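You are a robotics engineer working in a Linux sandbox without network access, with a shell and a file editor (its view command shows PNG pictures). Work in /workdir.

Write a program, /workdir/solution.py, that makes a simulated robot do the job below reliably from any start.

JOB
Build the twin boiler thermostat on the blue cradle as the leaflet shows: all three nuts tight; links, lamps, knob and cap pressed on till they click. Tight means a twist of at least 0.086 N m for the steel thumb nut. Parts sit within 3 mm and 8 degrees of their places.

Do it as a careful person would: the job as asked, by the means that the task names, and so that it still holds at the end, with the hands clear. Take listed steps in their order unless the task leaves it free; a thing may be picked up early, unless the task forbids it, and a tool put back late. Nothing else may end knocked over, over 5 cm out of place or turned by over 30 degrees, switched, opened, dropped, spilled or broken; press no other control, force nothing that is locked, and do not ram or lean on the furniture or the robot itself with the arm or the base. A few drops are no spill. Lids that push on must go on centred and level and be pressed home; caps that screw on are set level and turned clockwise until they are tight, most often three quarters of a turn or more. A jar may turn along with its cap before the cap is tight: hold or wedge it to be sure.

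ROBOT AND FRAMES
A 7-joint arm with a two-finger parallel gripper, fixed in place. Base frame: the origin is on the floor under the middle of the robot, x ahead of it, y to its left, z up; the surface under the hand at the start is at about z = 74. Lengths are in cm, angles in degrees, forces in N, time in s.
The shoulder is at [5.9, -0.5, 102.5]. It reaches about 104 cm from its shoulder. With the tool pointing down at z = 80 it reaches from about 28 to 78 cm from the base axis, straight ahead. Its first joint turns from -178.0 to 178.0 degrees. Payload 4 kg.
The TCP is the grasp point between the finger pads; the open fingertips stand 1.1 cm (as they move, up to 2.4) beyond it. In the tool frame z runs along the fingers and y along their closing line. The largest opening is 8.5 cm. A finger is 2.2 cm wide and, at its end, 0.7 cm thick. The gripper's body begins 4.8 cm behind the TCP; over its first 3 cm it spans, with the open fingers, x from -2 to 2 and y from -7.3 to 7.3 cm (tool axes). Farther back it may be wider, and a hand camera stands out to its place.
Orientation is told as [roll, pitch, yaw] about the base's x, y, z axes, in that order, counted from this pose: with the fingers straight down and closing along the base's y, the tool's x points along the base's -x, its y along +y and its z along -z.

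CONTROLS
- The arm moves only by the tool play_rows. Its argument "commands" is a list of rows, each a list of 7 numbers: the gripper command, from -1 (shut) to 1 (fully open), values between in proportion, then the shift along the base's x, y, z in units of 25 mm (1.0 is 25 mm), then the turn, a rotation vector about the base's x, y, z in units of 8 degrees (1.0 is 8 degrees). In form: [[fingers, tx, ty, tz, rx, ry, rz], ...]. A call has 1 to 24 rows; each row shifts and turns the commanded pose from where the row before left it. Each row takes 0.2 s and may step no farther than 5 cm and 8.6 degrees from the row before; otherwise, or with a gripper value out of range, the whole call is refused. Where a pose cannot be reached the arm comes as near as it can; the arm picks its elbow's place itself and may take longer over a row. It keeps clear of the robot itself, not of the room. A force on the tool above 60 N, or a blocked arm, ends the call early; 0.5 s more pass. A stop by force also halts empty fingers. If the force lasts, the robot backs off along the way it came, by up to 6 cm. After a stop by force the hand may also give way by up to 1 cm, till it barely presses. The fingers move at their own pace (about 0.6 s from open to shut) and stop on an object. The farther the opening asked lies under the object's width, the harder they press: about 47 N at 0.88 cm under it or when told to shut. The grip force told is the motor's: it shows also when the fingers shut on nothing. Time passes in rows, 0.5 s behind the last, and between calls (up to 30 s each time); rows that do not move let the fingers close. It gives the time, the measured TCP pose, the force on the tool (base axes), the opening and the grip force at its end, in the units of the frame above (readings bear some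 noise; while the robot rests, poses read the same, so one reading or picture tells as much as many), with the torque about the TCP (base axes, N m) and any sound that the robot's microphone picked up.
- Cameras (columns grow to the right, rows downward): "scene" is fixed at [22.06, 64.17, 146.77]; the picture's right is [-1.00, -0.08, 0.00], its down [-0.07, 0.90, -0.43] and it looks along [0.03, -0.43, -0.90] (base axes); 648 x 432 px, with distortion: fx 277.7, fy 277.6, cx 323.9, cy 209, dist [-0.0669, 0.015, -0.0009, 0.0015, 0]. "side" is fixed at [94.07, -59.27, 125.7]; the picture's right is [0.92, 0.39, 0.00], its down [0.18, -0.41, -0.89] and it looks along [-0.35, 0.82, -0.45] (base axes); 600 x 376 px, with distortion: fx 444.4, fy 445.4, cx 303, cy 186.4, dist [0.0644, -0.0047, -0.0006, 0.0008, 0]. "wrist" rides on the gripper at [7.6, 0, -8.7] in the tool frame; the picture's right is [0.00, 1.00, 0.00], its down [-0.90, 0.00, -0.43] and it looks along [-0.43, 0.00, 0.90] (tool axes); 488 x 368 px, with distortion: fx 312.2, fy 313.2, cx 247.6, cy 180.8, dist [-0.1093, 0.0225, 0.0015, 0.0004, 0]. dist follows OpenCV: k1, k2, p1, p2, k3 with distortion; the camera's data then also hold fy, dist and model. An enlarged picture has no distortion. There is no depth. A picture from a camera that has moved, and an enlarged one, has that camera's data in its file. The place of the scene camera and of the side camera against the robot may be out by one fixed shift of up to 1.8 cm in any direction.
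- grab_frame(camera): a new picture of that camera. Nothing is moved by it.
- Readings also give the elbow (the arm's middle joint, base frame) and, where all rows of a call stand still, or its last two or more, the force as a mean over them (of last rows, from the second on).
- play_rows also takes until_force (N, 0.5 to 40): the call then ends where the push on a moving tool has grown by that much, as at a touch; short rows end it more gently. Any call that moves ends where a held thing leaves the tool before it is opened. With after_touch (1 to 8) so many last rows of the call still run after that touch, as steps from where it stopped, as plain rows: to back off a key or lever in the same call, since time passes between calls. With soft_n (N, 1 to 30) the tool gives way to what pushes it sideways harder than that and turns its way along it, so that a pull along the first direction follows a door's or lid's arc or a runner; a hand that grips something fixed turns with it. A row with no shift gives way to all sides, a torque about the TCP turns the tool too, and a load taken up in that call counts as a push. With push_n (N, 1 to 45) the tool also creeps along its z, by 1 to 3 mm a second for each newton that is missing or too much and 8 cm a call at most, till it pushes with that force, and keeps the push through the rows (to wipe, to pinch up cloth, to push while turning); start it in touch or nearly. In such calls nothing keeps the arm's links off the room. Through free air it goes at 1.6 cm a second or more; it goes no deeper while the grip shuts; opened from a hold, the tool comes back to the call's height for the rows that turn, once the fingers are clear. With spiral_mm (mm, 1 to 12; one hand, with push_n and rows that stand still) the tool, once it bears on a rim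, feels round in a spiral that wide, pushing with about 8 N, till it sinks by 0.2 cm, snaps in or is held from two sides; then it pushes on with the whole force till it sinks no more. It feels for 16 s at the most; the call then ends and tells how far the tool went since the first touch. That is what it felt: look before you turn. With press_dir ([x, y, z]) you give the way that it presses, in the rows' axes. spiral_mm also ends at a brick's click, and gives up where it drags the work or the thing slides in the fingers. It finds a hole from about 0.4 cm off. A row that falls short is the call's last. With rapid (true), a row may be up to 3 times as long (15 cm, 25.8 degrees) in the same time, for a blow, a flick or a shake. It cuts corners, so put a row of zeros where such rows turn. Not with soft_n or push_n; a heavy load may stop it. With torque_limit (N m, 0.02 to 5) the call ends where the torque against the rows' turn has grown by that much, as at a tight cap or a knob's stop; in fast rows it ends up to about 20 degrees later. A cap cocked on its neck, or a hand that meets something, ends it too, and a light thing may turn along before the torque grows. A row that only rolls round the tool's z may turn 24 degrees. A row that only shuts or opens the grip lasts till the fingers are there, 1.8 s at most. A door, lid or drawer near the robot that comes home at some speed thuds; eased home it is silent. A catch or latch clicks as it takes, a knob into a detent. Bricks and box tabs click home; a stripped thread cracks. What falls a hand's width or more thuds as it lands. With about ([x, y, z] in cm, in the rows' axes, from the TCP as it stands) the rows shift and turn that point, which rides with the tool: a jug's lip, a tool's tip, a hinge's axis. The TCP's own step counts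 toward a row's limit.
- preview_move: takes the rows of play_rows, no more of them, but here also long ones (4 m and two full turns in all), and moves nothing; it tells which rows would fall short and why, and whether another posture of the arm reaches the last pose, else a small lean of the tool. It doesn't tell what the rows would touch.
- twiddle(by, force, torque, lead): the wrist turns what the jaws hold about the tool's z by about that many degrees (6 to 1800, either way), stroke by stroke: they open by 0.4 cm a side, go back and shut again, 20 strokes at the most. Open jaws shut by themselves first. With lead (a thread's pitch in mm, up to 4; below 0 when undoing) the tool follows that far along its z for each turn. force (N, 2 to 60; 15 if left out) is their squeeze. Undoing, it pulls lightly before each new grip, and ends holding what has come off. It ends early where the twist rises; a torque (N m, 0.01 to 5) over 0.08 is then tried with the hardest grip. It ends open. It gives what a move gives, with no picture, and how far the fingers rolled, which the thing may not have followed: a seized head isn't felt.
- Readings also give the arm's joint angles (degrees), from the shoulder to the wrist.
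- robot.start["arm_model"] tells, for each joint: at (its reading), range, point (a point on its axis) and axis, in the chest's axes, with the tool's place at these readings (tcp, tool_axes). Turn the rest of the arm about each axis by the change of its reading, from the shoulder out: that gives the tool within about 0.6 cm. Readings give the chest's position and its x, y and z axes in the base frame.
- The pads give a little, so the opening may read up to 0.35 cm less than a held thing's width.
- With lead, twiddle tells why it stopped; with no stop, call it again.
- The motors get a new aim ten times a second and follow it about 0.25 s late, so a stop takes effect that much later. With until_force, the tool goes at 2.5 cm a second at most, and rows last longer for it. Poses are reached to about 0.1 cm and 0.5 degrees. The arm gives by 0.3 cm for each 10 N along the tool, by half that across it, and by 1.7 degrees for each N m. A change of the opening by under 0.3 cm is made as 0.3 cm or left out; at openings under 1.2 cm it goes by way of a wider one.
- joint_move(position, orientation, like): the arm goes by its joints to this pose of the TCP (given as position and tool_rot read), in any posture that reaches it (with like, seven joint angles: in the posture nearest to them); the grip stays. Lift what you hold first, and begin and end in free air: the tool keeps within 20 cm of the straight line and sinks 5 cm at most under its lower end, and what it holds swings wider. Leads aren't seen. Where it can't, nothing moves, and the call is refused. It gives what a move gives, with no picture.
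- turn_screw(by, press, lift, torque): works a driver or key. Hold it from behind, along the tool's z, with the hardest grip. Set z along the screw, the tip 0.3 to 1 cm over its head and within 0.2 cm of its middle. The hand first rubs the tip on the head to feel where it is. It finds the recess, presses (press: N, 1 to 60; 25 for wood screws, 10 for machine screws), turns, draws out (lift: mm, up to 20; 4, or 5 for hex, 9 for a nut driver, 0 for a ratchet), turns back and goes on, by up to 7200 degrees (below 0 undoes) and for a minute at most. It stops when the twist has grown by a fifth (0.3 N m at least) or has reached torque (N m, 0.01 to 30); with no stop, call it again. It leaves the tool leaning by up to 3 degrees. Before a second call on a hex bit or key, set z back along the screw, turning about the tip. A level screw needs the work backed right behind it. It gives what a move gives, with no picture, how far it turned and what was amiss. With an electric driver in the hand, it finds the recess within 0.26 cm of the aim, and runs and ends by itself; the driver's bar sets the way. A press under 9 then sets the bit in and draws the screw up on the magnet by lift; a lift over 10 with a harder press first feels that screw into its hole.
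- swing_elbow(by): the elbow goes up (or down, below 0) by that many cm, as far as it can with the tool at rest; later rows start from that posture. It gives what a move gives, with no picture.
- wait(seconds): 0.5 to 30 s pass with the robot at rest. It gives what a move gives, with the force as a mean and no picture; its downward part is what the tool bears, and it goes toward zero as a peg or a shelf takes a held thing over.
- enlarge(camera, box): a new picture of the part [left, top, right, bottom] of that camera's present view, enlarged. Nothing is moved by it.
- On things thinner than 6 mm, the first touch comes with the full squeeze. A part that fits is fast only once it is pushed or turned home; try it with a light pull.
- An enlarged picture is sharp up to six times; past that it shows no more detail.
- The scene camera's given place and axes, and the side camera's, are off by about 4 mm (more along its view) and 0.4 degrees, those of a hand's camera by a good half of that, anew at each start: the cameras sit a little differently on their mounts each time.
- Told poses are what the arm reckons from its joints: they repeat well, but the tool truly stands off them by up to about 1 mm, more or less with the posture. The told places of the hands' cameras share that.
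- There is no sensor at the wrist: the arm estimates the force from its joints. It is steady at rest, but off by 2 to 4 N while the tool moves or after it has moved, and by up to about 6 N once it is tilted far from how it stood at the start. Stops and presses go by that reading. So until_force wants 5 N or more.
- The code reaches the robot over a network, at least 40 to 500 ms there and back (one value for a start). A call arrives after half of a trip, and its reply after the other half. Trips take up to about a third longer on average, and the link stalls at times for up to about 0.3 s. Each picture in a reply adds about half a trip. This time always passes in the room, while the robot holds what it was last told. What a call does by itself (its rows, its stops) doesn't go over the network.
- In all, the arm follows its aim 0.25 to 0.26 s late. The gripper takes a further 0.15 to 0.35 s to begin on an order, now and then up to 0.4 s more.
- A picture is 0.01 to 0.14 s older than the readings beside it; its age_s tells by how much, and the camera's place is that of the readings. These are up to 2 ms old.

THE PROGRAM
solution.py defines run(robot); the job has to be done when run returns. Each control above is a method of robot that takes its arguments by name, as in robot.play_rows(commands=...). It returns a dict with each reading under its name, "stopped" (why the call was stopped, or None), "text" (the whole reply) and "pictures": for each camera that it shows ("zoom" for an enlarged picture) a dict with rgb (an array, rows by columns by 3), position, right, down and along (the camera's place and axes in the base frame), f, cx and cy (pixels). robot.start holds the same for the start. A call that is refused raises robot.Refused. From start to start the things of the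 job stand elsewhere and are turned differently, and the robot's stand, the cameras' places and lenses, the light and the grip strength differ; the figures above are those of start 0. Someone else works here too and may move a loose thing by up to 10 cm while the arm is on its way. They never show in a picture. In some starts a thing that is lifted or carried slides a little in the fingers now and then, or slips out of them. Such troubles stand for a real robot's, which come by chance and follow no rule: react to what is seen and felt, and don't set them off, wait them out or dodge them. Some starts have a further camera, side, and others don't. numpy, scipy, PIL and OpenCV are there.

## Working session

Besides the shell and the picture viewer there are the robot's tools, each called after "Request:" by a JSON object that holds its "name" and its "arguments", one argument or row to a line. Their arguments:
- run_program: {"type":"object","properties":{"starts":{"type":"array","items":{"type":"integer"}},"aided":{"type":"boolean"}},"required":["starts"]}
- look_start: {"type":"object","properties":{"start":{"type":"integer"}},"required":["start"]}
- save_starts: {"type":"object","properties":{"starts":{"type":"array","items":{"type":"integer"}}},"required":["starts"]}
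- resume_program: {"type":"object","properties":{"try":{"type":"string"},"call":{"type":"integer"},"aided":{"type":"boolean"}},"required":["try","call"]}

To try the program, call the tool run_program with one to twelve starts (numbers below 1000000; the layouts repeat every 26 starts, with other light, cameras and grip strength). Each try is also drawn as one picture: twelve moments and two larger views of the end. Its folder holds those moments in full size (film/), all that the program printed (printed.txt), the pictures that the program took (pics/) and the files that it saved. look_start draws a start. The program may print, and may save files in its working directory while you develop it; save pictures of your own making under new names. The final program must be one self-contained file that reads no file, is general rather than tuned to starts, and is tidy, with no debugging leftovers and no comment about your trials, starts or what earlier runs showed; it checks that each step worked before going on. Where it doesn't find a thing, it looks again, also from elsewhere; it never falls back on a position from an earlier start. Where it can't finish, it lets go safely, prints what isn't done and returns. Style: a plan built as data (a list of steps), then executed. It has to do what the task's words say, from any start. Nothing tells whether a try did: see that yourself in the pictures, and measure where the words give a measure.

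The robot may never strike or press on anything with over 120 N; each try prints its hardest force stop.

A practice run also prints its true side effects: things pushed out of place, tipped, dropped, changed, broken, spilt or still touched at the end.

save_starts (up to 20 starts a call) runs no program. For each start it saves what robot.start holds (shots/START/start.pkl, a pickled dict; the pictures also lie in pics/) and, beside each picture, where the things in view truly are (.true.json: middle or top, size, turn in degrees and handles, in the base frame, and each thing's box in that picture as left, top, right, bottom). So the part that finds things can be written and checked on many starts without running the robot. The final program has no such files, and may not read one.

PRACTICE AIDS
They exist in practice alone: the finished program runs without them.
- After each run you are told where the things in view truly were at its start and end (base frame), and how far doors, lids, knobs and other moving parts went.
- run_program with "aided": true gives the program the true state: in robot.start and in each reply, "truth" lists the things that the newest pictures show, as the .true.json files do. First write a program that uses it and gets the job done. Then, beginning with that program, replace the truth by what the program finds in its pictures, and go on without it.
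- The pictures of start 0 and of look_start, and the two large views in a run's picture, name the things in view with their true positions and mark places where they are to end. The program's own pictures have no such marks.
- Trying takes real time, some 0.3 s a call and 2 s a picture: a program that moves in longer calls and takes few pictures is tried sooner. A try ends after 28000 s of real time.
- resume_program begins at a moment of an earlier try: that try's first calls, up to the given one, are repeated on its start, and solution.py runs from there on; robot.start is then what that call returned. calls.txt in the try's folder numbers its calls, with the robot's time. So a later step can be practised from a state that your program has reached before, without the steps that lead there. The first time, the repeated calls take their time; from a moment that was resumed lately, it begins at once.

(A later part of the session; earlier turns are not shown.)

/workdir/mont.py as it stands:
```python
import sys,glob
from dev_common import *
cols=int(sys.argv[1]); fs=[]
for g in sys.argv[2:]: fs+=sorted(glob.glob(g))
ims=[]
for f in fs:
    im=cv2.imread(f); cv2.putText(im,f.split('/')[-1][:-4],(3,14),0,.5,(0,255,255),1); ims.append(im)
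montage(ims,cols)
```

```bash
cd /workdir && cat src/b2_kinds.py src/d_arm.py
```

```text
# A pinch closes along an axis of the thing, at that width, on a face or a line. The face is the
# ranges of x, y and z that the pads may touch. Without an axis it closes from any side.
Pinch = namedtuple("Pinch", "axis width face")


def pinch(axis, width, xs=0.0, ys=0.0, zs=0.0):
    return Pinch(axis, width, np.array([r if np.ndim(r) else (-r, r) for r in (xs, ys, zs)], float))


def thermostat_pinches(stem):
    return [pinch(Y, 4.25, xs=1.5, zs=(0.2, 2.6)), pinch(X, 3.4, ys=1.9, zs=(0.2, 2.1)), stem]


# The fold is how often a thing looks the same in a turn about its z; a round thing has 0.
# Decks are the heights on it at which other things may lie. A dial is round, but keeps its turn.
# Turned over, a thing looks plainly different, or "nearly" or "wholly" alike but does not fit so,
# or is "the same".
Kind = namedtuple("Kind", "count fold pinches decks dial turned_over", defaults=[(), (), False, None])
KINDS = {
    "bench": Kind(1, 1, decks=[0.0]), "cradle": Kind(1, 2, decks=[0.8, 6.2]), "tray": Kind(1, 2, decks=[0.4]),
    "rack": Kind(1, 1, decks=[6.18]), "leaflet": Kind(1, 1),
    "hood": Kind(1, 1, [pinch(Y, 5.8, xs=10, zs=(0, 5.6))], [5.6]),
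    "plate": Kind(1, 2, [pinch(Y, 5.78, xs=10, zs=(0, 0.97))], [0.97]),
    "control": Kind(1, 2, thermostat_pinches(pinch(None, 0.6, zs=(3.5, 5.9))), [2.6]),
    "limiter": Kind(1, 2, thermostat_pinches(pinch(None, 1.0, zs=(2.6, 5.4))), [2.6]),
    "bar": Kind(1, 2, [pinch(Y, 2.0, xs=4.4, zs=(0, 0.79)), pinch(Z, 0.79, 4.4, 1.0, (0.4, 0.4))], [0.79],
                turned_over="the same"),
    "sleeve": Kind(2, 6, [pinch(Y, 1.72, xs=0.5, zs=(5.2, 6.05)), pinch(None, 1.18, zs=(0.2, 5.2))]),
    "knob": Kind(1, 0, [pinch(None, 2.38, zs=(0.25, 1.77)), pinch(None, 3.6, zs=(0, 0.25))], dial=True),
    "link": Kind(2, 2, [pinch(Y, 2.6, xs=0.55, zs=(0, 1.47)), pinch(X, 1.11, ys=1.3, zs=(0, 1.47))], [1.53],
                 turned_over="nearly"),
    "terminal": Kind(2, 2, [pinch(Y, 3.61, xs=0.6, zs=(0.1, 1.7)), pinch(X, 1.42, ys=1.7, zs=(0.1, 1.7))], [1.8]),
    "gland": Kind(2, 1, [pinch(Y, 2.98, xs=0.15, zs=(0, 2.0)), pinch(X, 2.7, (0.7, 0.7), 0.4, (0.6, 1.4)),
                         pinch(Z, 2.0, (-0.1, 0.95), 0.55, (1.0, 1.0))], [2.0], turned_over="the same"),
    "green lamp": Kind(1, 0, [pinch(None, 1.49, zs=(0.1, 1.19))]),
    "red lamp": Kind(1, 0, [pinch(None, 1.49, zs=(0.1, 1.19))]),
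    "cap": Kind(1, 0, [pinch(None, 1.77, zs=(0, 1.62))], turned_over="nearly"),
    "nut": Kind(3, 0, [pinch(None, 1.58, zs=(0.04, 0.94))], turned_over="wholly"),
}
RACK_HOLES = {"green lamp": [(-12, 6.18)], "red lamp": [(-8, 6.18)], "sleeve": [(-3.6, 0.98), (0.8, 0.98)],
              "control": [(5.8, 6.18), (11.6, 6.18)], "limiter": [(5.8, 6.18), (11.6, 6.18)]}


class Thing:
    def __init__(self, name, at):
        self.name, self.kind, self.shape, self.pose = name, KINDS[name], SHAPES[name], at
        self.built_in = self.examined = self.tumbled = False
        self.refusals = self.turnings = 0
        self.shunned, self.put_down, self.dragged_from = [], [], []

    @property
    def middle(self):
        return apply(self.pose, self.shape.middle)

    @property
    def decks(self):
        """The heights at which something may lie on this thing; a small, loose one bears nothing."""
        return [self.pose[2, 3] + z for z in self.kind.decks if self.built_in or self.shape.radius > 8]


def bodies(things, without=()):
    """The shapes and poses of what stands on the bench, which is always the first of the things."""
    return [(thing.shape, thing.pose) for thing in things[1:] if thing not in without]


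def inland(points, things):
    """How far points lie inside the edges of the bench."""
    bench = things[0]
    points = apply(inv(bench.pose), points)
    return np.minimum(points - bench.shape.low, bench.shape.high - points)[..., :2].min(-1)


@functools.lru_cache(maxsize=None)
def mass_centre(name):
    solids = SHAPES[name].solids
    return np.average([s.points.mean(0) for s in solids], 0, [ConvexHull(s.points).volume for s in solids])


Rest = namedtuple("Rest", "pose steadiness")


def same_side_up(name, A, B):
    fold = KINDS[name].fold or 72
    return max(apply(turn(Z, 360 * k / fold), A[2, :3]) @ B[2, :3] for k in range(fold)) > 0.985


@functools.lru_cache(maxsize=None)
def rests(name):
    """The ways a thing lies on a level top, each with the angle by which it must lean to fall."""
    kind, hull, centre = KINDS[name], ConvexHull(SHAPES[name].points), mass_centre(name)
    found = []
    for plane in sorted(hull.equations, key=lambda plane: plane[2]):
        up = -plane[:3]
        T = shift(z=-plane[3]) @ spun(np.eye(4), swing(up, Z), np.zeros(3))
        if any(same_side_up(name, T, rest.pose) for rest in found):
            continue
        points, (x, y, z) = apply(T, hull.points), apply(T, centre)
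        foot = points[points[:, 2] < 0.03, :2].astype(np.float32)
        steadiness = np.degrees(np.arctan2(cv2.pointPolygonTest(cv2.convexHull(foot), (x, y), True), z))
        if steadiness > 5 and (up[2] > -0.1 or kind.turned_over != "the same"):
            found.append(Rest(T if kind.fold else like(name, T, T), steadiness))
    return found if kind.pinches else found[:1]


@functools.lru_cache(maxsize=None)
def twins(name):
    """The turns about its z that make no difference to a thing."""
    count = 1 if KINDS[name].dial else KINDS[name].fold or 24
    return np.array([turn(Z, 360 * k / count) for k in range(count)])


def overturn(name):
    """The turn, in a thing's own frame, that swaps its top and its underside."""
    return shift(z=SHAPES[name].high[2]) @ turn(X, 180)


def like(name, T, model):
    """Of the poses that look like T, the one that is turned most like the model.

    A round thing that lies on its side has its y level.
    """
    if {"the same": T[2, 2] < -0.2, "wholly": T[:3, 2] @ model[:3, 2] < 0}.get(KINDS[name].turned_over):
        T = T @ overturn(name)
    fold, x = KINDS[name].fold, T[:3, :3].T @ model[:3, :2]
    spin = heading([x[0, 0] + x[1, 1], x[1, 0] - x[0, 1]] if fold or abs(T[2, 2]) > 0.7 else T[2, :2])
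    return T @ turn(Z, spin - wrap(spin, 360 / fold) if fold else spin)


def lowest(shape, T):
    return apply(T, shape.points)[:, 2].min()


def levelled(name, T, things):
    """T laid exactly as the thing rests, if it nearly lies so on the bench or on another thing."""
    shape = SHAPES[name]
    middle = apply(T, shape.middle)
    ups = [apply(turn(Z, a), up) for up in [Z] + [rest.pose[2, :3] for rest in rests(name)]
           for a in np.arange(0, 360, 360 / (KINDS[name].fold or 360))]
    up = T[:3, :3] @ max(ups, key=lambda up: up @ T[2, :3])
    flat = spun(T, swing(up, Z), middle)
    for dock in (t.pose @ shift(x, 0, z) for t in things if t.name == "rack" for x, z in RACK_HOLES.get(name, ())):
        if distance(dock, T) < 1 and T[2, 2] > 0.997:
            return moved(flat, (dock[2, 3] - flat[2, 3]) * Z)
    levels = [TABLE] + [z for t in things[1:] for z in t.decks
                        if (np.abs(apply(inv(t.pose), middle)) < t.shape.high)[:2].all()]
    drops = [z - level for level in levels for z in (lowest(shape, flat), flat[2, 3])[:1 + (flat[2, 2] > 0.999)]]
    drop = min(drops, key=abs)
    return moved(flat, -drop * Z) if abs(drop) < 0.5 and angle(up, Z) < 2 + 3 / shape.radius else None
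# ---------------------------------------------------------------------------------------------
# The arm
# ---------------------------------------------------------------------------------------------
UPPER_ARM, FOREARM, HAND = 42.08, 31.44, 30.95
SHOULDER = np.array([6.0, 0.0, 102.5])
DOWN = turn(Y, 180)
OPEN = 8.5
STILL = np.zeros(6)


class Trouble(Exception):
    """Something did not go as it should; the step may be tried again."""


def camera_pose(picture):
    axes = np.array([picture["right"], picture["down"], picture["along"]]).T
    return pose(Rotation.from_matrix(axes).as_matrix(), picture["position"])


def tool_pose(reply):
    return pose(Rotation.from_euler("xyz", reply["tool_rot"], degrees=True).as_matrix(), reply["position"]) @ DOWN


def posture(T):
    """The arm's posture, with the elbow straight above, for one tool pose or for many.

    It gives the wrist's distance from the shoulder, the forearm's heading and pitch, and the
    three angles of the wrist.
    """
    x, y, z = np.moveaxis(T[..., :3, 3] - HAND * T[..., :3, 2] - SHOULDER, -1, 0)
    pan, span = np.arctan2(y, x), np.sqrt(x * x + y * y + z * z)
    bend = np.arccos(np.clip((span ** 2 + FOREARM ** 2 - UPPER_ARM ** 2) / (2 * span * FOREARM), -1, 1))
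    pitch = np.arctan2(np.hypot(x, y), z) + bend
    outward = np.cos(pan)[..., None] * T[..., 0, :3] + np.sin(pan)[..., None] * T[..., 1, :3]
    side = np.cos(pan)[..., None] * T[..., 1, :3] - np.sin(pan)[..., None] * T[..., 0, :3]
    under = np.cos(pitch)[..., None] * outward - np.sin(pitch)[..., None] * T[..., 2, :3]
    along = np.sin(pitch)[..., None] * outward + np.cos(pitch)[..., None] * T[..., 2, :3]
    angles = [pan, pitch, np.arctan2(side[..., 2], under[..., 2]), np.arccos(np.clip(along[..., 2], -1, 1)),
              np.arctan2(-along[..., 1], along[..., 0])]
    return span, np.degrees(np.stack(angles, -1))


def orientation(angles):
    pan, pitch, roll, bend, spin = angles
    return (turn(Z, pan) @ turn(Y, pitch) @ turn(Z, roll) @ turn(Y, bend) @ turn(Z, spin + 180))[:3, :3]


def strain(T):
    """Zero for easy postures, rising toward the arm's limits, and infinite beyond them."""
    span, angles = posture(T)
    roll, bend, spin = np.moveaxis(np.abs(angles[..., 2:]), -1, 0)
    nearness = np.stack([(span - 69) / 4.1, (36 - span) / 6, (roll - 60) / 60, (30 - bend) / 20,
                         (bend - 100) / 12, (spin - 135) / 30]).clip(0)
    return np.where(nearness.max(0) > 1, np.inf, (nearness ** 2).sum(0))


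def supple(T, slack):
    """Whether the wrist's joints keep off their ends, but for that many degrees."""
    _, bend, spin = np.abs(posture(T)[1][2:])
    return bend < 112 + slack and spin < 165 + slack


class Arm:
    """Moves the tool along poses, and keeps the last readings."""

    def __init__(self, robot):
        self.robot, self.reply = robot, robot.start
        self.aim, self.opening, self.clicked = self.tool, OPEN, False

    @property
    def tool(self):
        return tool_pose(self.reply)

    @property
    def width(self):
        return self.reply["width"]

    @property
    def wound_up(self):
        """Whether the arm is far from the posture for which the moves are planned."""
        _, lift, roll = self.reply["joint angles"][:3]
        return lift < -10 or abs(roll) > 70

    def call(self, control, **arguments):
        self.reply = getattr(self.robot, control)(**arguments)
        sounds = " ".join(line for line in self.reply["text"].splitlines() if line.startswith("heard"))
        self.clicked |= "snap" in sounds or "click" in sounds
        return self.reply

    def play(self, rows, openings=None, **options):
        """Plays rows of (shift, rotation vector), and tells why they were stopped, if they were."""
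        fingers = np.clip(2 * np.array(openings or [self.opening] * len(rows)) / OPEN - 1, -1, 1)
        commands = np.c_[fingers, np.array(rows) / [2.5, 2.5, 2.5, 8, 8, 8]].tolist()
        for first in range(0, len(commands), 24):
            if self.call("play_rows", commands=commands[first:first + 24], **options)["stopped"]:
                self.aim = self.tool
                break
        return self.reply["stopped"]

    def follow(self, poses, stride=3.5, **options):
        rows = []
        for T in poses:
            leg = np.r_[T[:3, 3] - self.aim[:3, 3], turn_between(self.aim, T)]
            count = int(max(norm(leg[:3]) / stride, norm(leg[3:]) / 8)) + 1
            rows += [leg / count] * count
            self.aim = T
        stopped = self.play(rows, **options)
        if not options:
            # The aim follows the readings, but for a share of what friction in the joints explains.
            lack, twist = self.aim[:3, 3] - self.tool[:3, 3], turn_between(self.tool, self.aim)
            self.aim = moved(spun(self.tool, twist * 0.3 / max(norm(twist), 0.45), self.tool[:3, 3]),
                             lack * 0.06 / max(norm(lack), 0.09))
        return stopped

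    def grip(self, opening):
        opening = float(np.clip(opening, 0, OPEN))
        if opening != self.opening:
            self.opening = opening
            self.play([STILL] * 2)

    def unwind(self):
        """Brings the elbow back to the top, with the tool staying where it is."""
        pan, _, roll, bend, _ = posture(self.tool)[1]
        yaw = self.reply["tool_rot"][2]
        try:
            self.call("joint_move", position=self.reply["position"], orientation=self.reply["tool_rot"],
                      like=[pan, 30, 0, 90, roll, bend, wrap(yaw + 180 - pan)])
        except self.robot.Refused:
            pass
        self.aim = self.tool

    def ease_off(self):
        """Rises till the hand bears on nothing, but does not pull at what has clicked home."""
        risen = False
        for _ in range(10):
            height, push = self.tool[2, 3], self.reply["wrist_force"][2]
            if push < 5 and (risen or self.clicked):
                break
            self.play([np.r_[0, 0, max(0.028 * push, 0.08), 0, 0, 0]])
            risen = self.tool[2, 3] > height + 0.03
        self.aim = self.tool

    def feel_in(self, width):
        """Feels round for the hole under a held thing and pushes it in; tells if the hole was felt."""
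        self.play([STILL] * 3, push_n=12, spiral_mm=10 * width, press_dir=[0, 0, -1])
        guided = "two sides" in self.reply["text"]
        self.ease_off()
        return guided

    def drag(self, motions):
        """Comes down on what is just below, and takes it through level motions under a light push."""
        push = dict(push_n=8, press_dir=[0, 0, -1])
        if self.follow([moved(self.aim, -2 * Z)], 0.2, until_force=7):
            self.play([STILL] * 2, **push)
            self.follow([M @ self.aim for M in motions], 0.7, **push)
        self.aim = self.tool

    def push_home(self, depth, force):
        """Comes down by about that depth and pushes straight and ever harder, up to that force, till it clicks."""
        floor = self.tool[2, 3] - depth - 0.5
        self.follow([moved(self.aim, (floor - self.aim[2, 3]) * Z)], 0.2, until_force=10)
        for _ in range(14):
            *side, push = self.reply["wrist_force"]
            relief = 0.015 * unit(side) * max(norm(side) - 4, 0)
            if (self.clicked or push > force or self.tool[2, 3] < floor
                    or self.play([np.r_[relief, -min(0.03 * (force + 5 - push), 0.45), 0, 0, 0]])):
                break
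        self.ease_off()

    def spin(self, width, sweep, strokes):
        """Turns a nut clockwise with so light a grip that the pads slip once it is tight."""
        roll = np.r_[0, 0, 0, 0, 0, sweep / 5]
        self.opening = width + 0.7
        self.play(([STILL] + [-roll] * 5 + [STILL] + [roll] * 5) * strokes,
                  ([width - 0.3] * 6 + [self.opening] * 6) * strokes)

    def tighten(self, sweep, torque, pitch):
        """Turns a nut on by a short stroke, and tells if the twist has reached that torque."""
        self.call("twiddle", by=sweep, force=15, torque=torque, lead=10 * pitch)
        self.aim = self.tool
        return "rose to the torque" in self.reply["text"]


class Eye:
    """The camera on the hand."""

    def __init__(self, arm):
        self.arm, self.lens = arm, arm.robot.start["pictures"]["wrist"]
        self.mount = inv(arm.tool) @ camera_pose(self.lens)
        self.error, self.cast = np.eye(4), np.zeros(2)

    def shoot(self, box=(0, 0, 1, 1)):
        """A picture of a part of the view, given in shares of its width and height."""
        box = np.round(np.tile(self.lens["rgb"].shape[1::-1], 2) * box).astype(int)
        picture = self.arm.robot.enlarge(camera="wrist", box=box.tolist())["pictures"]["zoom"]
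        return picture, self.arm.tool, self.arm.width

    def develop(self, shot, hold=None):
        picture, tool, width = shot
        cover = [(hand_shape(round(width, 1), with_wrist=False), tool)]
        cover += [(hold.thing.shape, tool @ inv(hold.grip))] if hold else []
        return Sight(picture, camera_pose(picture) @ self.error, cover, self.cast)

    def calibrate(self, shots):
        self.error = camera_error([(picture, tool) for picture, tool, _ in shots[:4]])
        self.cast = colour_cast(np.concatenate([picture["rgb"] for picture, _, _ in shots]))

    def look_at(self, shape, T, hold=None, margin=1.0):
        """An enlarged picture of a shape."""
        seen = apply(inv(self.arm.tool @ self.mount @ self.error) @ T, shape.points)
        flat = seen[:, :2] / seen[:, 2:].clip(2)
        flat = flat / (1 + 0.1 * (flat ** 2).sum(1, keepdims=True).clip(0, 1))
        size = np.array(self.lens["rgb"].shape[1::-1])
        shares = ((self.lens["f"] * flat + [self.lens["cx"], self.lens["cy"]]) / size).clip(0, 1)
        half = np.clip((np.ptp(shares, axis=0) / 2 + margin * self.lens["f"] / seen[:, 2].mean() / size).max(), 0.12, 0.5)
        centre = ((shares.min(0) + shares.max(0)) / 2).clip(half, 1 - half)
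        return self.develop(self.shoot(np.r_[centre - half, centre + half]), hold)

    def viewpoint(self, bearing, radius, height, lean):
        """The tool pose that has the camera there, leaning outward from straight down."""
        R = turn(Z, bearing + 180) @ turn(Y, angle(self.mount[:3, 2], Z) + lean) @ DOWN
        camera = apply(turn(Z, bearing), [radius, 0, 0]) + [*SHOULDER[:2], height]
        return moved(R, camera - apply(R, self.mount[:3, 3]))
```

```bash
cd /workdir && cat dev/tail.py dev/off.py dev/dims.py sl.sh lg.sh; ls runs | tail -12; df -h /workdir | tail -1
```

```text
# ===== DEV ONLY =====
import pickle, time, sys, traceback
np.set_printoptions(precision=2, suppress=True, linewidth=200)
LOG = open('log.txt', 'w', buffering=1); T0 = time.time(); STATE = dict(calls=0, pic=0, depth=0)
def log(*a): print(' ' * STATE['depth'] + ' '.join(str(x) for x in a), file=LOG)
def rel(A, B): D = inv(A) @ B; return np.r_[D[:3, 3], turn_between(np.eye(4), D)]
class Spy:
    def __init__(s, r): s.r, s.start, s.Refused = r, r.start, r.Refused
    def __getattr__(s, k):
        def f(**a):
            r = getattr(s.r, k)(**a); STATE['calls'] += 1
            if k != 'enlarge':
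                o = {x: y for x, y in a.items() if x != 'commands'}
                extra = [l for l in r['text'].split('\n') if l.split(':')[0] not in ('t', 'position', 'tool_rot', 'wrist_force', 'moment', 'width', 'grip_force', 'joint angles', 'elbow', 'chest position', 'chest axes', 'mean force') and not l.startswith('joints allow')]
                log('#%d' % STATE['calls'], k[:4], len(a.get('commands', ())), o or '', 't%.0f' % r['t'], r['position'], 'e', (STATE['b'].arm.aim[:3, 3] - r['position']), 'F', r['wrist_force'], 'w', r['width'], r['grip_force'], 'j3 %.0f' % r['joint angles'][2], ' '.join(extra).replace('the force on the tool changed by as much as was asked', 'TOUCH').replace("; the commanded pose now lies on the row's line, as far along as the tool got", '')[:500])
            return r
        return f
def _wrap(cls, name):
    f = getattr(cls, name)
    def g(self, *a, **k):
        if name not in ('lower', 'inspect', 'gone_astray'): log('>', name, *[getattr(x, 'label', None) or x.name for x in a if hasattr(x, 'name') or hasattr(x, 'label')], '(%.0fs)' % (time.time() - T0)); STATE['depth'] += 1
        try: r = f(self, *a, **k)
        except Trouble as e: log('!', name, e); raise
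        finally: STATE['depth'] -= 1
        if isinstance(r, (float, bool, np.floating, np.bool_)): log('=', name, round(float(r), 2))
        return r
    setattr(cls, name, g)
for _c in (Lookout, Handler, Builder):
    for _n in list(vars(_c)):
        if _n in ('survey', 'look_round', 'examine', 'make_room', 'drag', 'take', 'bring', 'lower', 'put', 'press', 'screw', 'do', 'inspect', 'withdraw', 'carry', 'gone_astray'): _wrap(_c, _n)
_fit, _find = fit_pose, find
def fit_pose(shape, T, sights, leeway, others=(), start=None):
    r = _fit(shape, T, sights, leeway, others, start)
    name = next((k for k, v in SHAPES.items() if v is shape), None)
    for s in sights if not STATE.get('quiet') and name and len(sights) <= 2 and STATE['b'].built and not STATE.get('stock') else ():
        STATE['pic'] += 1
        im = (255 * (s.rgb[..., ::-1] / 255.) ** (1 / 1.4)).astype(np.uint8).copy()
        for u, v in outline(shape, r.pose, s, others).pixels.round().astype(int): im[v, u:u + 2] = (255, 255, 0)
        cv2.putText(im, '%d %s q%.2f s%.2f' % (STATE['pic'], name, r.quality, r.support), (3, 14), 0, .5, (0, 255, 255))
        cv2.imwrite('f%03d.jpg' % STATE['pic'], im)
        if DEV.get('keep'): pickle.dump(dict(name=name, T=T, pose=r.pose, rgb=s.rgb, f=s.f, cx=s.centre[0], cy=s.centre[1], camera=s.camera, tool=s.cover[0][1], width=STATE['b'].arm.width, cast=STATE['b'].eye.cast, leeway=tuple(leeway), others=[(next(k for k, v in SHAPES.items() if v is a), b) for a, b in others]), open('f%03d.pkl' % STATE['pic'], 'wb'))
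        m = apply(T, shape.middle)
        log('f%03d' % STATE['pic'], name, 'q%.2f s%.2f v%.2f' % (r.quality, r.support, r.shown), np.r_[(apply(r.pose, shape.middle) - m) @ leeway.axes, turn_between(T, r.pose) @ leeway.axes])
    return r
def find(name, sights, things, *a, **k):
    STATE['quiet'] = True
    try: M = _find(name, sights, things, *a, **k)
    finally: STATE['quiet'] = False
    log('find', name, a[:1], [round(f.quality, 2) for f in M[:3]], *((apply(M[0].pose, SHAPES[name].middle), M[0].pose[2, :3]) if M else ()))
    return M
def save(b, tag):
    pickle.dump(dict(calls=STATE['calls'], things=[dict(vars(t), kind=None, shape=None) for t in b.things], built={k: b.things.index(t) for k, t in b.built.items()}, aim=b.arm.aim, opening=b.arm.opening,
                     eye={k: v for k, v in vars(b.eye).items() if k != 'arm'}, reply={k: v for k, v in b.arm.reply.items() if k != 'pictures'}), open('state_%s.pkl' % tag, 'wb'))
    log('STATE', tag, 'call', STATE['calls'])
_stock = Lookout.take_stock
def take_stock(self, sights, first=False):
    STATE['stock'] = True; before = list(self.things)
    if DEV.get('keep') and not first: pickle.dump(dict(sights=[dict(rgb=s.rgb, f=s.f, cx=s.centre[0], cy=s.centre[1], camera=s.camera, tool=s.cover[0][1], width=8.5, cast=self.eye.cast) for s in sights], things=[(t.name, t.pose, t.built_in) for t in self.things]), open('stock%03d.pkl' % STATE['calls'], 'wb'))
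    _stock(self, sights, first); STATE['stock'] = False
    log('stock: dropped', [t.name for t in before if t not in self.things], 'missing', [k for k, v in KINDS.items() if sum(t.name == k for t in self.things) < v.count])
Lookout.take_stock = take_stock
_do, _init, _run = Builder.do, Builder.__init__, run
class Stop(BaseException): pass
def do(self, step, *a):
    k = STATE['k'] = PLAN.index(step)
    if k < DEV.get('first', 0) or k not in DEV.get('only', range(99)): return
    if STATE.get('saved') != k and not self.hold and self.built: save(self, k); STATE['saved'] = k
    if k >= DEV.get('stop', 99): raise Stop()
    return _do(self, step, *a)
_bring, _follow = Handler.bring, Arm.follow
def bring(self, seat):
    k = STATE['k']; dice = STATE.setdefault('dice', np.random.default_rng(int(abs(self.eye.lens['rgb'].sum())) + DEV.get('seed', 0)))
    if k in DEV.get('drop', ()) and k not in STATE.setdefault('dropped', set()):
        STATE['dropped'].add(k); STATE['slip'] = dice.random() < DEV.get('chance', 1)
    return _bring(self, seat)
def follow(self, poses, stride=3.5, **o):
    if STATE.get('slip') and len(poses) > 2 and STATE['b'].hold:
        STATE['slip'] = False; i = min(int(STATE['dice'].integers(-len(poses) // 4, len(poses))), len(poses) - 1); i = max(i, 0)
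        _follow(self, poses[:i + 1]); w = self.opening; log('DROP', i, len(poses), self.tool[:3, 3]); print('DROP', PLAN[STATE['k']].label)
        self.grip(w + 2.4); self.grip(w); poses = poses[i:]
    return _follow(self, poses, stride, **o)
Handler.bring, Arm.follow = bring, follow
_complete = Builder.complete
def complete(self, step):
    if _complete(self, step): return True
    if 'drop' not in DEV or any(s.holder == step.label for s in PLAN): return False
    print('SKIP', step.label); log('SKIP', step.label)
    if not self.loose(step.part): KINDS[step.part] = KINDS[step.part]._replace(count=KINDS[step.part].count - 1)
    return True
Builder.complete = complete
def init(self, robot):
    STATE['b'] = self
    if 'state' in DEV:
        S = pickle.load(open(DEV['state'], 'rb')); robot.start = dict(S['reply'], pictures={'wrist': S['eye']['lens']}); STATE['calls'] = S['calls']
    _init(self, robot)
    if 'state' in DEV:
        vars(self.eye).update(S['eye']); self.arm.aim, self.arm.opening = S['aim'], S['opening']
        for d in S['things']:
            t = Thing(d['name'], d['pose']); vars(t).update({k: v for k, v in d.items() if v is not None}); self.things.append(t)
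        self.built = {k: self.things[i] for k, i in S['built'].items()}
Builder.do, Builder.__init__ = do, init
def run(robot):
    try: _run(Spy(robot))
    except Stop: pass
    except Exception: log(traceback.format_exc()); print(traceback.format_exc()[-400:])
    if 'extra' in globals(): extra(STATE['b'])
    print('real %.0f s, calls %d' % (time.time() - T0, STATE['calls']))
"""Offline: load a state into a Builder without robot."""
import sys, pickle, glob, types, numpy as np
np.set_printoptions(precision=2, suppress=True, linewidth=200)
src = ''.join(open(f).read() for f in sorted(glob.glob('/workdir/src/*.py')))
exec(compile(src, 'src', 'exec'))
def load(run, k):
    S = pickle.load(open(glob.glob('/workdir/runs/%s*/state_%s.pkl' % (run, k))[0], 'rb'))
    robot = types.SimpleNamespace(start=dict(S['reply'], pictures={'wrist': S['eye']['lens']}), Refused=RuntimeError)
    b = Builder(robot); vars(b.eye).update(S['eye']); b.arm.aim, b.arm.opening = S['aim'], S['opening']
    for d in S['things']:
        t = Thing(d['name'], d['pose']); vars(t).update({k: v for k, v in d.items() if v is not None}); t.examined = True; b.things.append(t)
    b.built = {k: b.things[i] for k, i in S['built'].items()}
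    return b
def seat_of(b, k):
    s = PLAN[k]; return Place(s.seat, s.stroke, LEAN[s.finish], b.built[s.holder], SWEEP * (s.finish == 'screw'))
from dev.lib import *
import inspect
_src=open('/workdir/src/c1_vision.py').read(); _a=_src.index('def outline('); _b=_src.index('def surface(')
exec(_src[_a:_b].replace('def outline(','def outline2(').replace('return Outline(points, pixels, normals, slopes, weight[edge[k]])','return Outline(points, pixels, normals, slopes, weight[edge[k]]), edge[k], share[seen]'))
def sight_of(d): return Sight(d,d['camera'],[(hand_shape(round(d['width'],1),True,False),d['tool'])],d['cast'])
def kept(name,*runs,where=lambda d:True):
    out,seen=[],set()
    for r in runs:
        for f in sorted(glob.glob(f'/workdir/runs/{r}/f*.pkl')):
            d=pickle.load(open(f,'rb')); key=(f[:-8],d['rgb'][::40,::40].tobytes())
            d['file']=f[14:-4]
            if d['name']==name and key not in seen and where(d): seen.add(key); out.append(d)
    return out
def refine(build,P,D,fix=(),sig=.1,show=6,cols=3,sigma=(.1,.1,.04,.4,.4,2),start='pose'):
    P=dict(P); P0=dict(P); names=[k for k in P if k not in fix]; n=len(names); S=[sight_of(d) for d in D]
    Ts=[d[start] for d in D]; V=np.zeros((len(D),6)); x=np.zeros(n)
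    O=[[(SHAPES[a],b) for a,b in d['others']] for d in D]
    for lv,w in ((1,4),(1,3),(0,4),(0,3),(0,2),(0,2),(0,1.5)):
        sh=build(P); Dv=np.array([(build({**P,k:P[k]+1e-4}).edges[:,:2]-sh.edges[:,:2])/1e-4 for k in names])
        rows=[];res=[];wt=[]
        for i,s in enumerate(S):
            T=stepped(Ts[i],V[i],np.eye(3),apply(Ts[i],sh.middle))[0]; o,e,sr=outline2(sh,T,s,O[i],500)
            if len(o.points)<5: continue
            r,st=s.nearest_edges(o.pixels,o.normals,w,lv); J=np.zeros((len(r),n+6*len(D)))
            J[:,:n]=np.einsum('pij,ij->ip',Dv[:,e,0]*(1-sr)[:,None]+Dv[:,e,1]*sr[:,None],o.slopes@T[:3,:3])
            J[:,n+6*i:n+6*i+6]=np.c_[o.slopes,np.radians(np.cross(o.points-apply(T,sh.middle),o.slopes))]
            rows.append(J); res.append(r); wt.append(st**2*o.weight*min(1,100/len(r)))
        J=np.vstack(rows); r=np.concatenate(res); wt=np.concatenate(wt); pri=1/np.r_[np.full(n,sig),np.tile(sigma,len(D))]**2
        cur=np.r_[x,V.ravel()]; st=np.zeros(len(cur)); c=max(1,w*2**lv*.45)
        for _ in range(6):
            W=wt/(1+((r-J@st)/c)**2)/c**2; H=(J*W[:,None]).T@J+np.diag(pri); st=np.linalg.solve(H,J.T@(W*r)-pri*cur)
        x+=st[:n]; V+=st[n:].reshape(-1,6)
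        for k,v in zip(names,x): P[k]=P0[k]+v
    sd=np.sqrt(np.diag(np.linalg.inv(H))); e=np.abs(r-J@st)
    print(len(D),'pics med %.2f'%np.median(e[wt>.02]),' '.join('%s=%.3f%s'%(k,P[k],'?' if s>.015 else '') for k,s in zip(names,sd)),'dz',V[:,2].round(2))
    sh=build(P)
    return [overlay(S[i],[(sh,stepped(Ts[i],V[i],np.eye(3),apply(Ts[i],sh.middle))[0])],1.5) for i in np.linspace(0,len(D)-1,min(show,len(D))).astype(int)]
#!/bin/bash
# sl.sh RUN FROMSTATE TOSTATE [all] : short log between two steps
F='^ *#[0-9]* play [0-9]*  t\|^ *> \(carry\|take\|bring\)\|^ *! \(carry\|take\|bring\)'; [ -n "$4" ] && F='^ *> \(carry\|bring\)\|^ *! \(carry\|take\|bring\)'
W=400 /workdir/lg.sh $1 | awk "/^ *STATE $2 /,/^ *STATE $3 /" | grep -v "$F" | sed "s/^ *//; s/ e \[[^]]*\]//; s/stopped in row//; s/{'until_force': \([0-9]*\)}/uf\1/; s/{'push_n'[^}]*}/SPIRAL/; s/{'by'[^}]*}//; s/the tool went since the first touch//; s/{'position'[^}]*}//; s/; the commanded pose.*//; s/  */ /g" | cut -c1-${W:-170}
#!/bin/bash
# lg.sh RUN [from [to]] : the log without tracebacks
grep -v '^  File\|^ *[~^][~^]*$' $(ls -d /workdir/runs/$1* | head -1)/log.txt | sed -n "${2:-1},${3:-\$}p" | cut -c1-${W:-230}
027_start25
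027_start3
027_start8
028_start24
029_start14
029_start24
029_start26
029_start8
030_start24
030_start27
030_start28
030_start29
/dev/vda        252G  6.4G   75G   8% /
```

```bash
cd /workdir && cat runs/030_start28/printed.txt | head -40; grep -n "DROP\|STATE\|^ *! do" runs/030_start28/log.txt | cut -c1-140
```

```text
DROP right gland
right gland: the gland slipped out of the fingers
right gland: the gland could not be turned the right way
DROP left terminal block
left terminal block: the terminal slipped out of the fingers
DROP left link
left link: the link slipped out of the fingers
control thermostat: the control does not go into its place
control thermostat: the control does not go into its place
DROP hood
hood: the hood slipped out of the fingers
hood: the arm did not arrive (out of reach)
hood: the arm did not arrive (out of reach)
hood: the arm did not arrive (out of reach)
hood: the arm did not arrive (out of reach)
hood: the arm did not arrive (out of reach)
hood: the arm did not arrive (out of reach)
hood: the arm did not arrive (out of reach)
Not done: hood, left nut, right nut, green lamp, red lamp, knob, reset cap
real 1223 s, calls 594
71:STATE 1 call 53
98:STATE 2 call 70
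127:STATE 3 call 89
155:STATE 4 call 107
169:DROP 9 13 [52.43 24.3  89.08]
175:! do the gland slipped out of the fingers
300:! do the gland could not be turned the right way
326:STATE 5 call 215
339:DROP 0 31 [51.51 20.36 81.53]
347:! do the terminal slipped out of the fingers
387:STATE 6 call 251
414:STATE 7 call 268
428:DROP 2 18 [47.03 15.89 86.86]
434:! do the link slipped out of the fingers
503:STATE 8 call 326
538:STATE 9 call 350
616:! do the control does not go into its place
638:! do the control does not go into its place
678:STATE 10 call 435
713:STATE 11 call 459
740:STATE 12 call 476
803:STATE 13 call 528
816:DROP 4 18 [65.49 20.84 92.46]
822:! do the hood slipped out of the fingers
921:! do the arm did not arrive (out of reach)
929:! do the arm did not arrive (out of reach)
937:! do the arm did not arrive (out of reach)
945:! do the arm did not arrive (out of reach)
953:! do the arm did not arrive (out of reach)
961:! do the arm did not arrive (out of reach)
969:! do the arm did not arrive (out of reach)
```

```bash
cd /workdir && ./sl.sh 030_start28 9 10 | head -90
```

```text
STATE 9 call 350
> do control thermostat (591s)
> examine control (592s)
find control (True,) [0.73, 0.73, 0.69] [46.39 40.06 75.22] [-1. -0.04 -0.06]
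f117 control q0.74 s0.62 v0.97 [ 0.01 0.03 0.19 -1.88 -4.41 -0.07]
f118 control q0.74 s0.62 v0.97 [ 0.01 0.03 0.19 -1.88 -4.41 -0.07]
f119 control q0.73 s0.60 v0.97 [ 0.01 0. -0.53 -4.83 6.24 0.07]
f120 control q0.73 s0.60 v0.97 [ 0.01 0. -0.53 -4.83 6.24 0.07]
f121 control q0.71 s0.57 v0.97 [ 0.01 -0. -0.02 0.2 0.24 -0.03]
f122 control q0.71 s0.57 v0.97 [ 0.01 -0. -0.02 0.2 0.24 -0.03]
f123 control q0.74 s0.61 v0.97 [ 0.04 0.1 -0.21 0.04 -0.54 -1.01]
f124 control q0.74 s0.61 v0.97 [ 0.04 0.1 -0.21 0.04 -0.54 -1.01]
> make_room control (600s)
> examine limiter (606s)
find limiter (True,) [0.77, 0.67, 0.67] [44.47 48.17 76.16] [-0. 1. 0.02]
f125 limiter q0.77 s0.72 v0.99 [-0.01 0.03 -0.07 -0.49 -0.03 0.01]
f126 limiter q0.77 s0.72 v0.99 [-0.01 0.03 -0.07 -0.49 -0.03 0.01]
f127 limiter q0.65 s0.59 v1.00 [-0.01 0.04 -0.08 -0.88 -0.45 -0.02]
f128 limiter q0.65 s0.59 v1.00 [-0.01 0.04 -0.08 -0.88 -0.45 -0.02]
f129 limiter q0.65 s0.58 v1.00 [ 0.02 -0.04 0.34 -0.41 -1.01 0.03]
f130 limiter q0.65 s0.58 v1.00 [ 0.02 -0.04 0.34 -0.41 -1.01 0.03]
f131 limiter q0.77 s0.72 v0.99 [ 0.05 0.12 -0.02 -0.21 0.33 -0.63]
f132 limiter q0.77 s0.72 v0.99 [ 0.05 0.12 -0.02 -0.21 0.33 -0.63]
f133 limiter q0.81 s0.86 v0.86 [ 0.02 0.09 0.13 0.99 0.38 -0.03]
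f134 limiter q0.75 s0.76 v0.85 [-0. 0. 0.01 0. 0. 0. ]
#363 play 5 uf9 t645 [44.67, 47.69, 76.98] F [-0.9, 0.9, -0.2] w 4.43 0.0 j3 7 
f135 limiter q0.50 s0.70 v0.77 [-0.02 -0.01 -0.06 -0.13 -0.69 0.05]
f136 limiter q0.49 s0.69 v0.77 [-0. -0.01 -0.09 -0.1 -0.82 0.05]
#370 play 7 uf7 t657 [18.56, 45.72, 76.99] F [0.6, 0.7, -0.8] w 3.4 41.9 j3 -2 5: TOUCH
= lower 0.07
f137 control q0.76 s0.67 v0.98 [ 0.1 0.03 -0.02 0.04 0.31 -0.17]
f138 control q0.75 s0.66 v0.98 [ 0.01 -0. -0. 0. 0. 0.08]
#377 play 5 uf9 t675 [49.18, 36.17, 77.41] F [-1.1, 0.3, -0.6] w 1.59 0.0 j3 -38 
f139 rack q0.96 s0.95 v0.01 [ 0.43 0.02 0.01 -0.01 -0.01 -0.01]
f140 control q0.70 s0.70 v0.98 [-0.02 0. -0. -0.12 0.67 -0.04]
f141 control q0.74 s0.73 v0.95 [-0.03 -0. -0.01 -0.45 1.77 -0.08]
#386 play 7 uf7 t694 [27.5, 55.18, 90.42] F [2.0, 4.2, -0.1] w 0.59 41.3 j3 -23 6: TOUCH
= lower 5.08
#387 play 3 SPIRAL t712 [27.57, 55.39, 90.35] F [2.7, 5.0, 7.7] w 0.59 40.8 j3 -21 : [0.07, 0.19, -0.07]
#394 play 6 uf7 t718 [27.56, 55.42, 90.33] F [2.1, 4.5, -1.1] w 0.59 41.7 j3 -21 5: TOUCH
= lower 4.99
! do the control does not go into its place
> do control thermostat (700s)
f142 rack q0.95 s0.96 v0.01 [-0.02 0.04 -0. -0. 0. 0.09]
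f143 control q0.66 s0.65 v0.97 [-0.09 0. -0.01 -0.1 -0.13 -0.27]
f144 control q0.72 s0.71 v0.95 [-0.14 0.01 0.01 -0.14 1.37 -0.35]
#400 play 7 uf7 t726 [27.52, 55.24, 90.36] F [2.2, 4.4, 0.4] w 0.59 40.7 j3 -20 7: TOUCH
= lower 5.11
#401 play 3 SPIRAL t743 [27.57, 55.43, 90.33] F [0.2, 2.9, 7.2] w 0.59 41.2 j3 -19 : [0.04, 0.2, -0.02]
#408 play 7 uf7 t749 [27.52, 55.44, 90.31] F [2.5, 4.4, 0.9] w 0.59 41.4 j3 -19 6: TOUCH
= lower 5.05
! do the control does not go into its place
> do control thermostat (741s)
f145 control q0.69 s0.66 v0.96 [-0. -0.02 0.04 -0.16 0.48 0.01]
f146 control q0.70 s0.67 v0.96 [-0.01 -0.02 0.07 -0.26 0.8 -0.02]
#415 play 6 uf7 t766 [34.69, 67.61, 77.64] F [-0.1, 1.3, 2.0] w 0.59 41.9 j3 -40 
= lower 0.16
f147 control q0.82 s0.74 v0.98 [ 0.05 0.16 -0.14 1.08 -0.67 -0.18]
f148 control q0.77 s0.67 v0.98 [-0.01 -0.01 -0. 0. -0. 0.01]
#421 play 6 uf9 t778 [35.11, 70.59, 77.33] F [-0.3, 2.5, 0.4] w 5.29 0.1 j3 -8 
f149 plate q0.78 s0.85 v0.22 [-0.04 -0.04 0.04 -0.02 0.01 0. ]
f150 control q0.63 s0.59 v0.76 [-0.03 -0.03 -0.06 0.37 -0.6 0.08]
f151 control q0.66 s0.57 v0.76 [-0.08 -0.03 -0.1 0.55 1.15 0.25]
> put control thermostat (784s)
#430 play 8 uf7 t793 [38.65, 37.85, 88.78] F [1.3, 2.5, -1.4] w 4.29 34.6 j3 -10 
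#431 play 8 uf7 t795 [38.6, 37.83, 84.79] F [1.4, 1.3, -0.3] w 4.29 34.7 j3 -10 
#432 play 6 uf7 t797 [38.62, 37.84, 84.49] F [-0.1, 0.8, 0.8] w 4.29 34.0 j3 -10 6: TOUCH
= lower -0.03
= put -0.03
f152 control q0.58 s0.69 v0.19 [0.02 0.05 0.06 0.87 0.61 1.09]
STATE 10 call 435
```

```bash
cd /workdir && ./lg.sh 030_start28 816 930 | grep -v "play [0-9]*  t.*e \[ *-\?0\.0" | cut -c1-190 | head -70
```

```text
DROP 4 18 [65.49 20.84 92.46]
! bring the hood slipped out of the fingers
! carry the hood slipped out of the fingers
! do the hood slipped out of the fingers
> do hood (1106s)
> look_round (1106s)
find hood (True,) [0.59, 0.58, 0.54] [57.46 12.86 77.78] [-0.01 -1.   -0.01]
stock: dropped [] missing []
> carry hood (1113s)
> take hood (1113s)
> examine hood (1113s)
find hood (True,) [0.82, 0.81, 0.81] [57.   13.52 77.34] [ 0.  0. -1.]
f176 hood q0.84 s0.83 v1.00 [-0.01 -0.04 -0.01 -0.54  0.56  0.02]
f177 hood q0.84 s0.83 v1.00 [-0.01 -0.04 -0.01 -0.54  0.56  0.02]
f178 hood q0.84 s0.83 v1.00 [-0.01 -0.04 -0.01 -0.43  0.53  0.02]
f179 hood q0.84 s0.83 v1.00 [-0.01 -0.04 -0.01 -0.43  0.53  0.02]
f180 hood q0.82 s0.83 v1.00 [-0.09  0.   -0.11 -1.18  0.97 -0.  ]
f181 hood q0.82 s0.83 v1.00 [-0.09  0.   -0.11 -1.18  0.97 -0.  ]
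f182 hood q0.84 s0.87 v1.00 [-0.08 -0.08 -0.04 -1.88  1.72  0.01]
f183 hood q0.84 s0.87 v1.00 [-0.08 -0.08 -0.04 -1.88  1.72  0.01]
f184 hood q0.73 s0.63 v1.00 [-0.1   0.03 -0.1  -1.09  0.88 -0.01]
f185 hood q0.73 s0.63 v1.00 [-0.1   0.03 -0.1  -1.09  0.88 -0.01]
f186 hood q0.73 s0.63 v1.00 [-0.11 -0.   -0.08 -1.43  1.21 -0.01]
f187 hood q0.73 s0.63 v1.00 [-0.11 -0.   -0.08 -1.43  1.21 -0.01]
f188 hood q0.72 s0.62 v1.00 [-0.03  0.29  0.65  1.16 -1.38 -0.19]
f189 hood q0.72 s0.62 v1.00 [-0.03  0.29  0.65  1.16 -1.38 -0.19]
> make_room hood (1122s)
> drag hood (1122s)
f190 hood q0.63 s0.66 v0.89 [-0.32  0.33 -0.35  0.24 -0.13 -0.  ]
f191 hood q0.53 s0.47 v0.91 [ 0.08 -0.07  0.02 -0.    0.    0.1 ]
#551 play 11 {'until_force': 7} t1099 [57.41, 12.9, 81.51] e [-0.04 -0.04 -0.  ] F [-1.1, 1.3, -0.8] w 3.97 0.0 j3 11 
#552 play 1  t1100 [57.31, 12.84, 84.52] e [ 0.1   0.06 -0.01] F [0.0, 2.5, -2.4] w 3.97 0.0 j3 12 
> examine hood (1130s)
#553 play 19  t1104 [52.51, 11.75, 95.7] e [-0.   -0.02 -0.07] F [-1.1, 1.4, -0.7] w 3.97 0.0 j3 -20 
find hood (True,) [0.82, 0.81, 0.79] [56.95 13.49 77.34] [ 0.    0.01 -1.  ]
#556 play 4  t1109 [52.03, 12.22, 91.69] e [-0.   -0.01 -0.03] F [-0.9, 1.7, 0.1] w 8.53 0.0 j3 -16 
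f192 hood q0.83 s0.81 v1.00 [-0.01 -0.03 -0.01 -0.67  0.73  0.02]
f193 hood q0.83 s0.81 v1.00 [-0.01 -0.03 -0.01 -0.67  0.73  0.02]
f194 hood q0.83 s0.81 v1.00 [-0.02 -0.03 -0.01 -0.6   0.76  0.03]
f195 hood q0.83 s0.81 v1.00 [-0.02 -0.03 -0.01 -0.6   0.76  0.03]
f196 hood q0.87 s0.89 v1.00 [-0.31  0.16  0.06 -1.79  1.67 -0.  ]
f197 hood q0.87 s0.89 v1.00 [-0.31  0.16  0.06 -1.79  1.67 -0.  ]
f198 hood q0.72 s0.61 v1.00 [-0.06 -0.01 -0.09 -1.28  1.17 -0.01]
f199 hood q0.72 s0.61 v1.00 [-0.06 -0.01 -0.09 -1.28  1.17 -0.01]
f200 hood q0.72 s0.62 v1.00 [-0.06 -0.01 -0.09 -1.3   1.19 -0.01]
f201 hood q0.72 s0.62 v1.00 [-0.06 -0.01 -0.09 -1.3   1.19 -0.01]
f202 hood q0.86 s0.89 v1.00 [-0.02 -0.04  0.   -0.99  0.84 -0.01]
f203 hood q0.86 s0.89 v1.00 [-0.02 -0.04  0.   -0.99  0.84 -0.01]
f204 hood q0.86 s0.89 v1.00 [-0.17 -0.09 -0.37 -1.97  1.71 -0.02]
f205 hood q0.86 s0.89 v1.00 [-0.17 -0.09 -0.37 -1.97  1.71 -0.02]
> make_room hood (1140s)
> drag hood (1140s)
f206 hood q0.80 s0.87 v0.88 [ 0.39 -0.75  0.28 -7.07  6.74  0.13]
> examine hood (1144s)
#560 play 11  t1118 [52.71, 10.94, 95.55] e [ 0.    0.03 -0.02] F [-0.4, 1.7, -0.7] w 4.0 0.1 j3 -22 
find hood (True,) [0.77, 0.76, 0.76] [57.04 13.46 77.26] [-0. -0. -1.]
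f207 hood q0.83 s0.79 v1.00 [-0.02 -0.04  0.04 -0.57  0.2  -0.05]
f208 hood q0.83 s0.79 v1.00 [-0.02 -0.04  0.04 -0.57  0.2  -0.05]
f209 hood q0.83 s0.79 v1.00 [-0.01 -0.04  0.03 -0.48  0.25 -0.04]
f210 hood q0.83 s0.79 v1.00 [-0.01 -0.04  0.03 -0.48  0.25 -0.04]
f211 hood q0.73 s0.61 v1.00 [ 0.08 -0.06  0.22  1.36  3.81 -0.23]
f212 hood q0.73 s0.61 v1.00 [ 0.08 -0.06  0.22  1.36  3.81 -0.23]
f213 hood q0.86 s0.86 v1.00 [-0.3   0.28  0.01  0.08 -0.16 -0.02]
f214 hood q0.86 s0.86 v1.00 [-0.3   0.28  0.01  0.08 -0.16 -0.02]
f215 hood q0.78 s0.71 v1.00 [-0.06 -0.09  0.1  -1.29  1.24 -0.01]
f216 hood q0.78 s0.71 v1.00 [-0.06 -0.09  0.1  -1.29  1.24 -0.01]
f217 hood q0.77 s0.71 v1.00 [ 0.12  0.27 -0.33  7.23 -6.66 -0.12]
f218 hood q0.77 s0.71 v1.00 [ 0.12  0.27 -0.33  7.23 -6.66 -0.12]
f219 hood q0.86 s0.94 v0.92 [ 0.46 -0.35  0.13 -0.12  0.21  0.08]
f220 hood q0.85 s0.95 v0.92 [ 0.07 -0.06  0.05  0.    0.   -0.  ]
```

```bash
cd /workdir && ./lg.sh 030_start28 886 930 | cut -c1-200 | grep -v "^ *f[0-9]"; python3 mont.py 3 runs/030_start28/f139.jpg runs/030_start28/f141.jpg runs/030_start28/f142.jpg runs/030_start28/f176.jpg runs/030_start28/f177.jpg runs/030_start28/f219.jpg; ls runs/030_start28/film
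```

```text
#565 play 19  t1139 [54.91, 15.53, 83.64] e [-0.02 -0.04 -0.06] F [-0.8, 1.0, -2.5] w 6.8 0.1 j3 24 
#567 play 1  t1140 [56.31, 14.31, 81.57] e [ 0.   -0.1  -0.11] F [-0.5, 1.3, 0.4] w 6.8 0.2 j3 25 
#568 play 6 {'until_force': 9} t1142 [57.28, 13.32, 79.3] e [-0.07  0.02 -0.01] F [1.5, 1.4, -0.2] w 6.8 0.0 j3 25 
#569 play 2  t1144 [57.28, 13.33, 79.31] e [-0.07  0.01 -0.02] F [1.4, 2.5, 1.0] w 5.91 38.6 j3 25 
#570 play 4  t1146 [57.23, 13.26, 80.74] e [-0.02  0.08  0.05] F [-1.0, 0.3, -2.0] w 5.91 38.1 j3 25 
> bring (1180s)
#571 play 24  t1161 [36.57, 43.3, 109.65] e [-26.53  12.7  -23.53] F [-0.7, 1.1, -3.0] w 5.91 37.6 j3 6 
#572 play 20  t1165 [10.07, 56.0, 86.17] e [-0.03  0.   -0.05] F [-0.6, 3.9, -4.9] w 5.91 37.7 j3 -15 
#574 play 1  t1166 [10.06, 55.96, 85.74] e [-0.01  0.    0.08] F [-1.6, 3.7, -4.9] w 5.91 37.5 j3 -15 
#575 play 2  t1167 [10.05, 55.95, 84.91] e [0.   0.01 0.06] F [-0.9, 3.6, -5.1] w 5.91 37.5 j3 -15 
#576 play 6 {'until_force': 7} t1169 [10.06, 55.93, 84.77] e [-0.01  0.03 -0.71] F [-0.8, 6.0, -3.1] w 5.91 37.5 j3 -15 stopped in row 5: TOUCH
= lower 0.15
#577 play 2  t1170 [10.06, 55.93, 84.77] e [0. 0. 0.] F [-0.8, 5.7, -2.8] w 6.48 0.0 j3 -15 
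#578 play 4  t1171 [14.41, 55.87, 87.24] e [-0.02  0.05  0.03] F [-0.1, 2.5, -3.9] w 6.48 0.1 j3 -14 
> take hood (1210s)
#579 play 24  t1177 [8.3, 29.3, 90.96] e [-6.74 26.7  -5.66] F [1.6, 1.8, -1.0] w 6.8 0.1 j3 -28 
#580 play 23  t1180 [3.81, 41.02, 97.34] e [ -2.25  14.98 -12.04] F [2.9, 3.0, -3.0] w 6.8 0.1 j3 -30 out of reach, approached as far as the arm can: row 13 (row 13: the arm would meet the robot's bod
#581 play 2  t1181 [3.8, 40.99, 99.18] e [0.   0.08 2.82] F [1.6, 4.7, 0.1] w 6.8 0.1 j3 -28 out of reach, approached as far as the arm can: row 1 (row 1: the arm would meet the robot's body; short by
! take the arm did not arrive (out of reach)
! carry the arm did not arrive (out of reach)
! do the arm did not arrive (out of reach)
> do hood (1215s)
> carry hood (1215s)
> take hood (1215s)
#582 play 12  t1182 [3.68, 41.64, 99.16] e [ -2.12  14.36 -13.86] F [3.3, 2.5, -0.6] w 6.8 0.0 j3 -28 out of reach, approached as far as the arm can: row 2 (row 2: the arm would meet the robot's body;
#583 play 1  t1183 [3.7, 41.63, 100.14] e [-0.03  0.05  1.86] F [1.4, 2.6, -1.2] w 6.8 0.1 j3 -27 out of reach, approached as far as the arm can: row 1 (row 1: the arm would meet the robot's body; sho
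! take the arm did not arrive (out of reach)
! carry the arm did not arrive (out of reach)
! do the arm did not arrive (out of reach)
> do hood (1216s)
00_0s.png
01_62s.png
02_98s.png
03_127s.png
04_193s.png
05_286s.png
06_399s.png
07_549s.png
08_757s.png
09_886s.png
10_1054s.png
11_1194s.png
```

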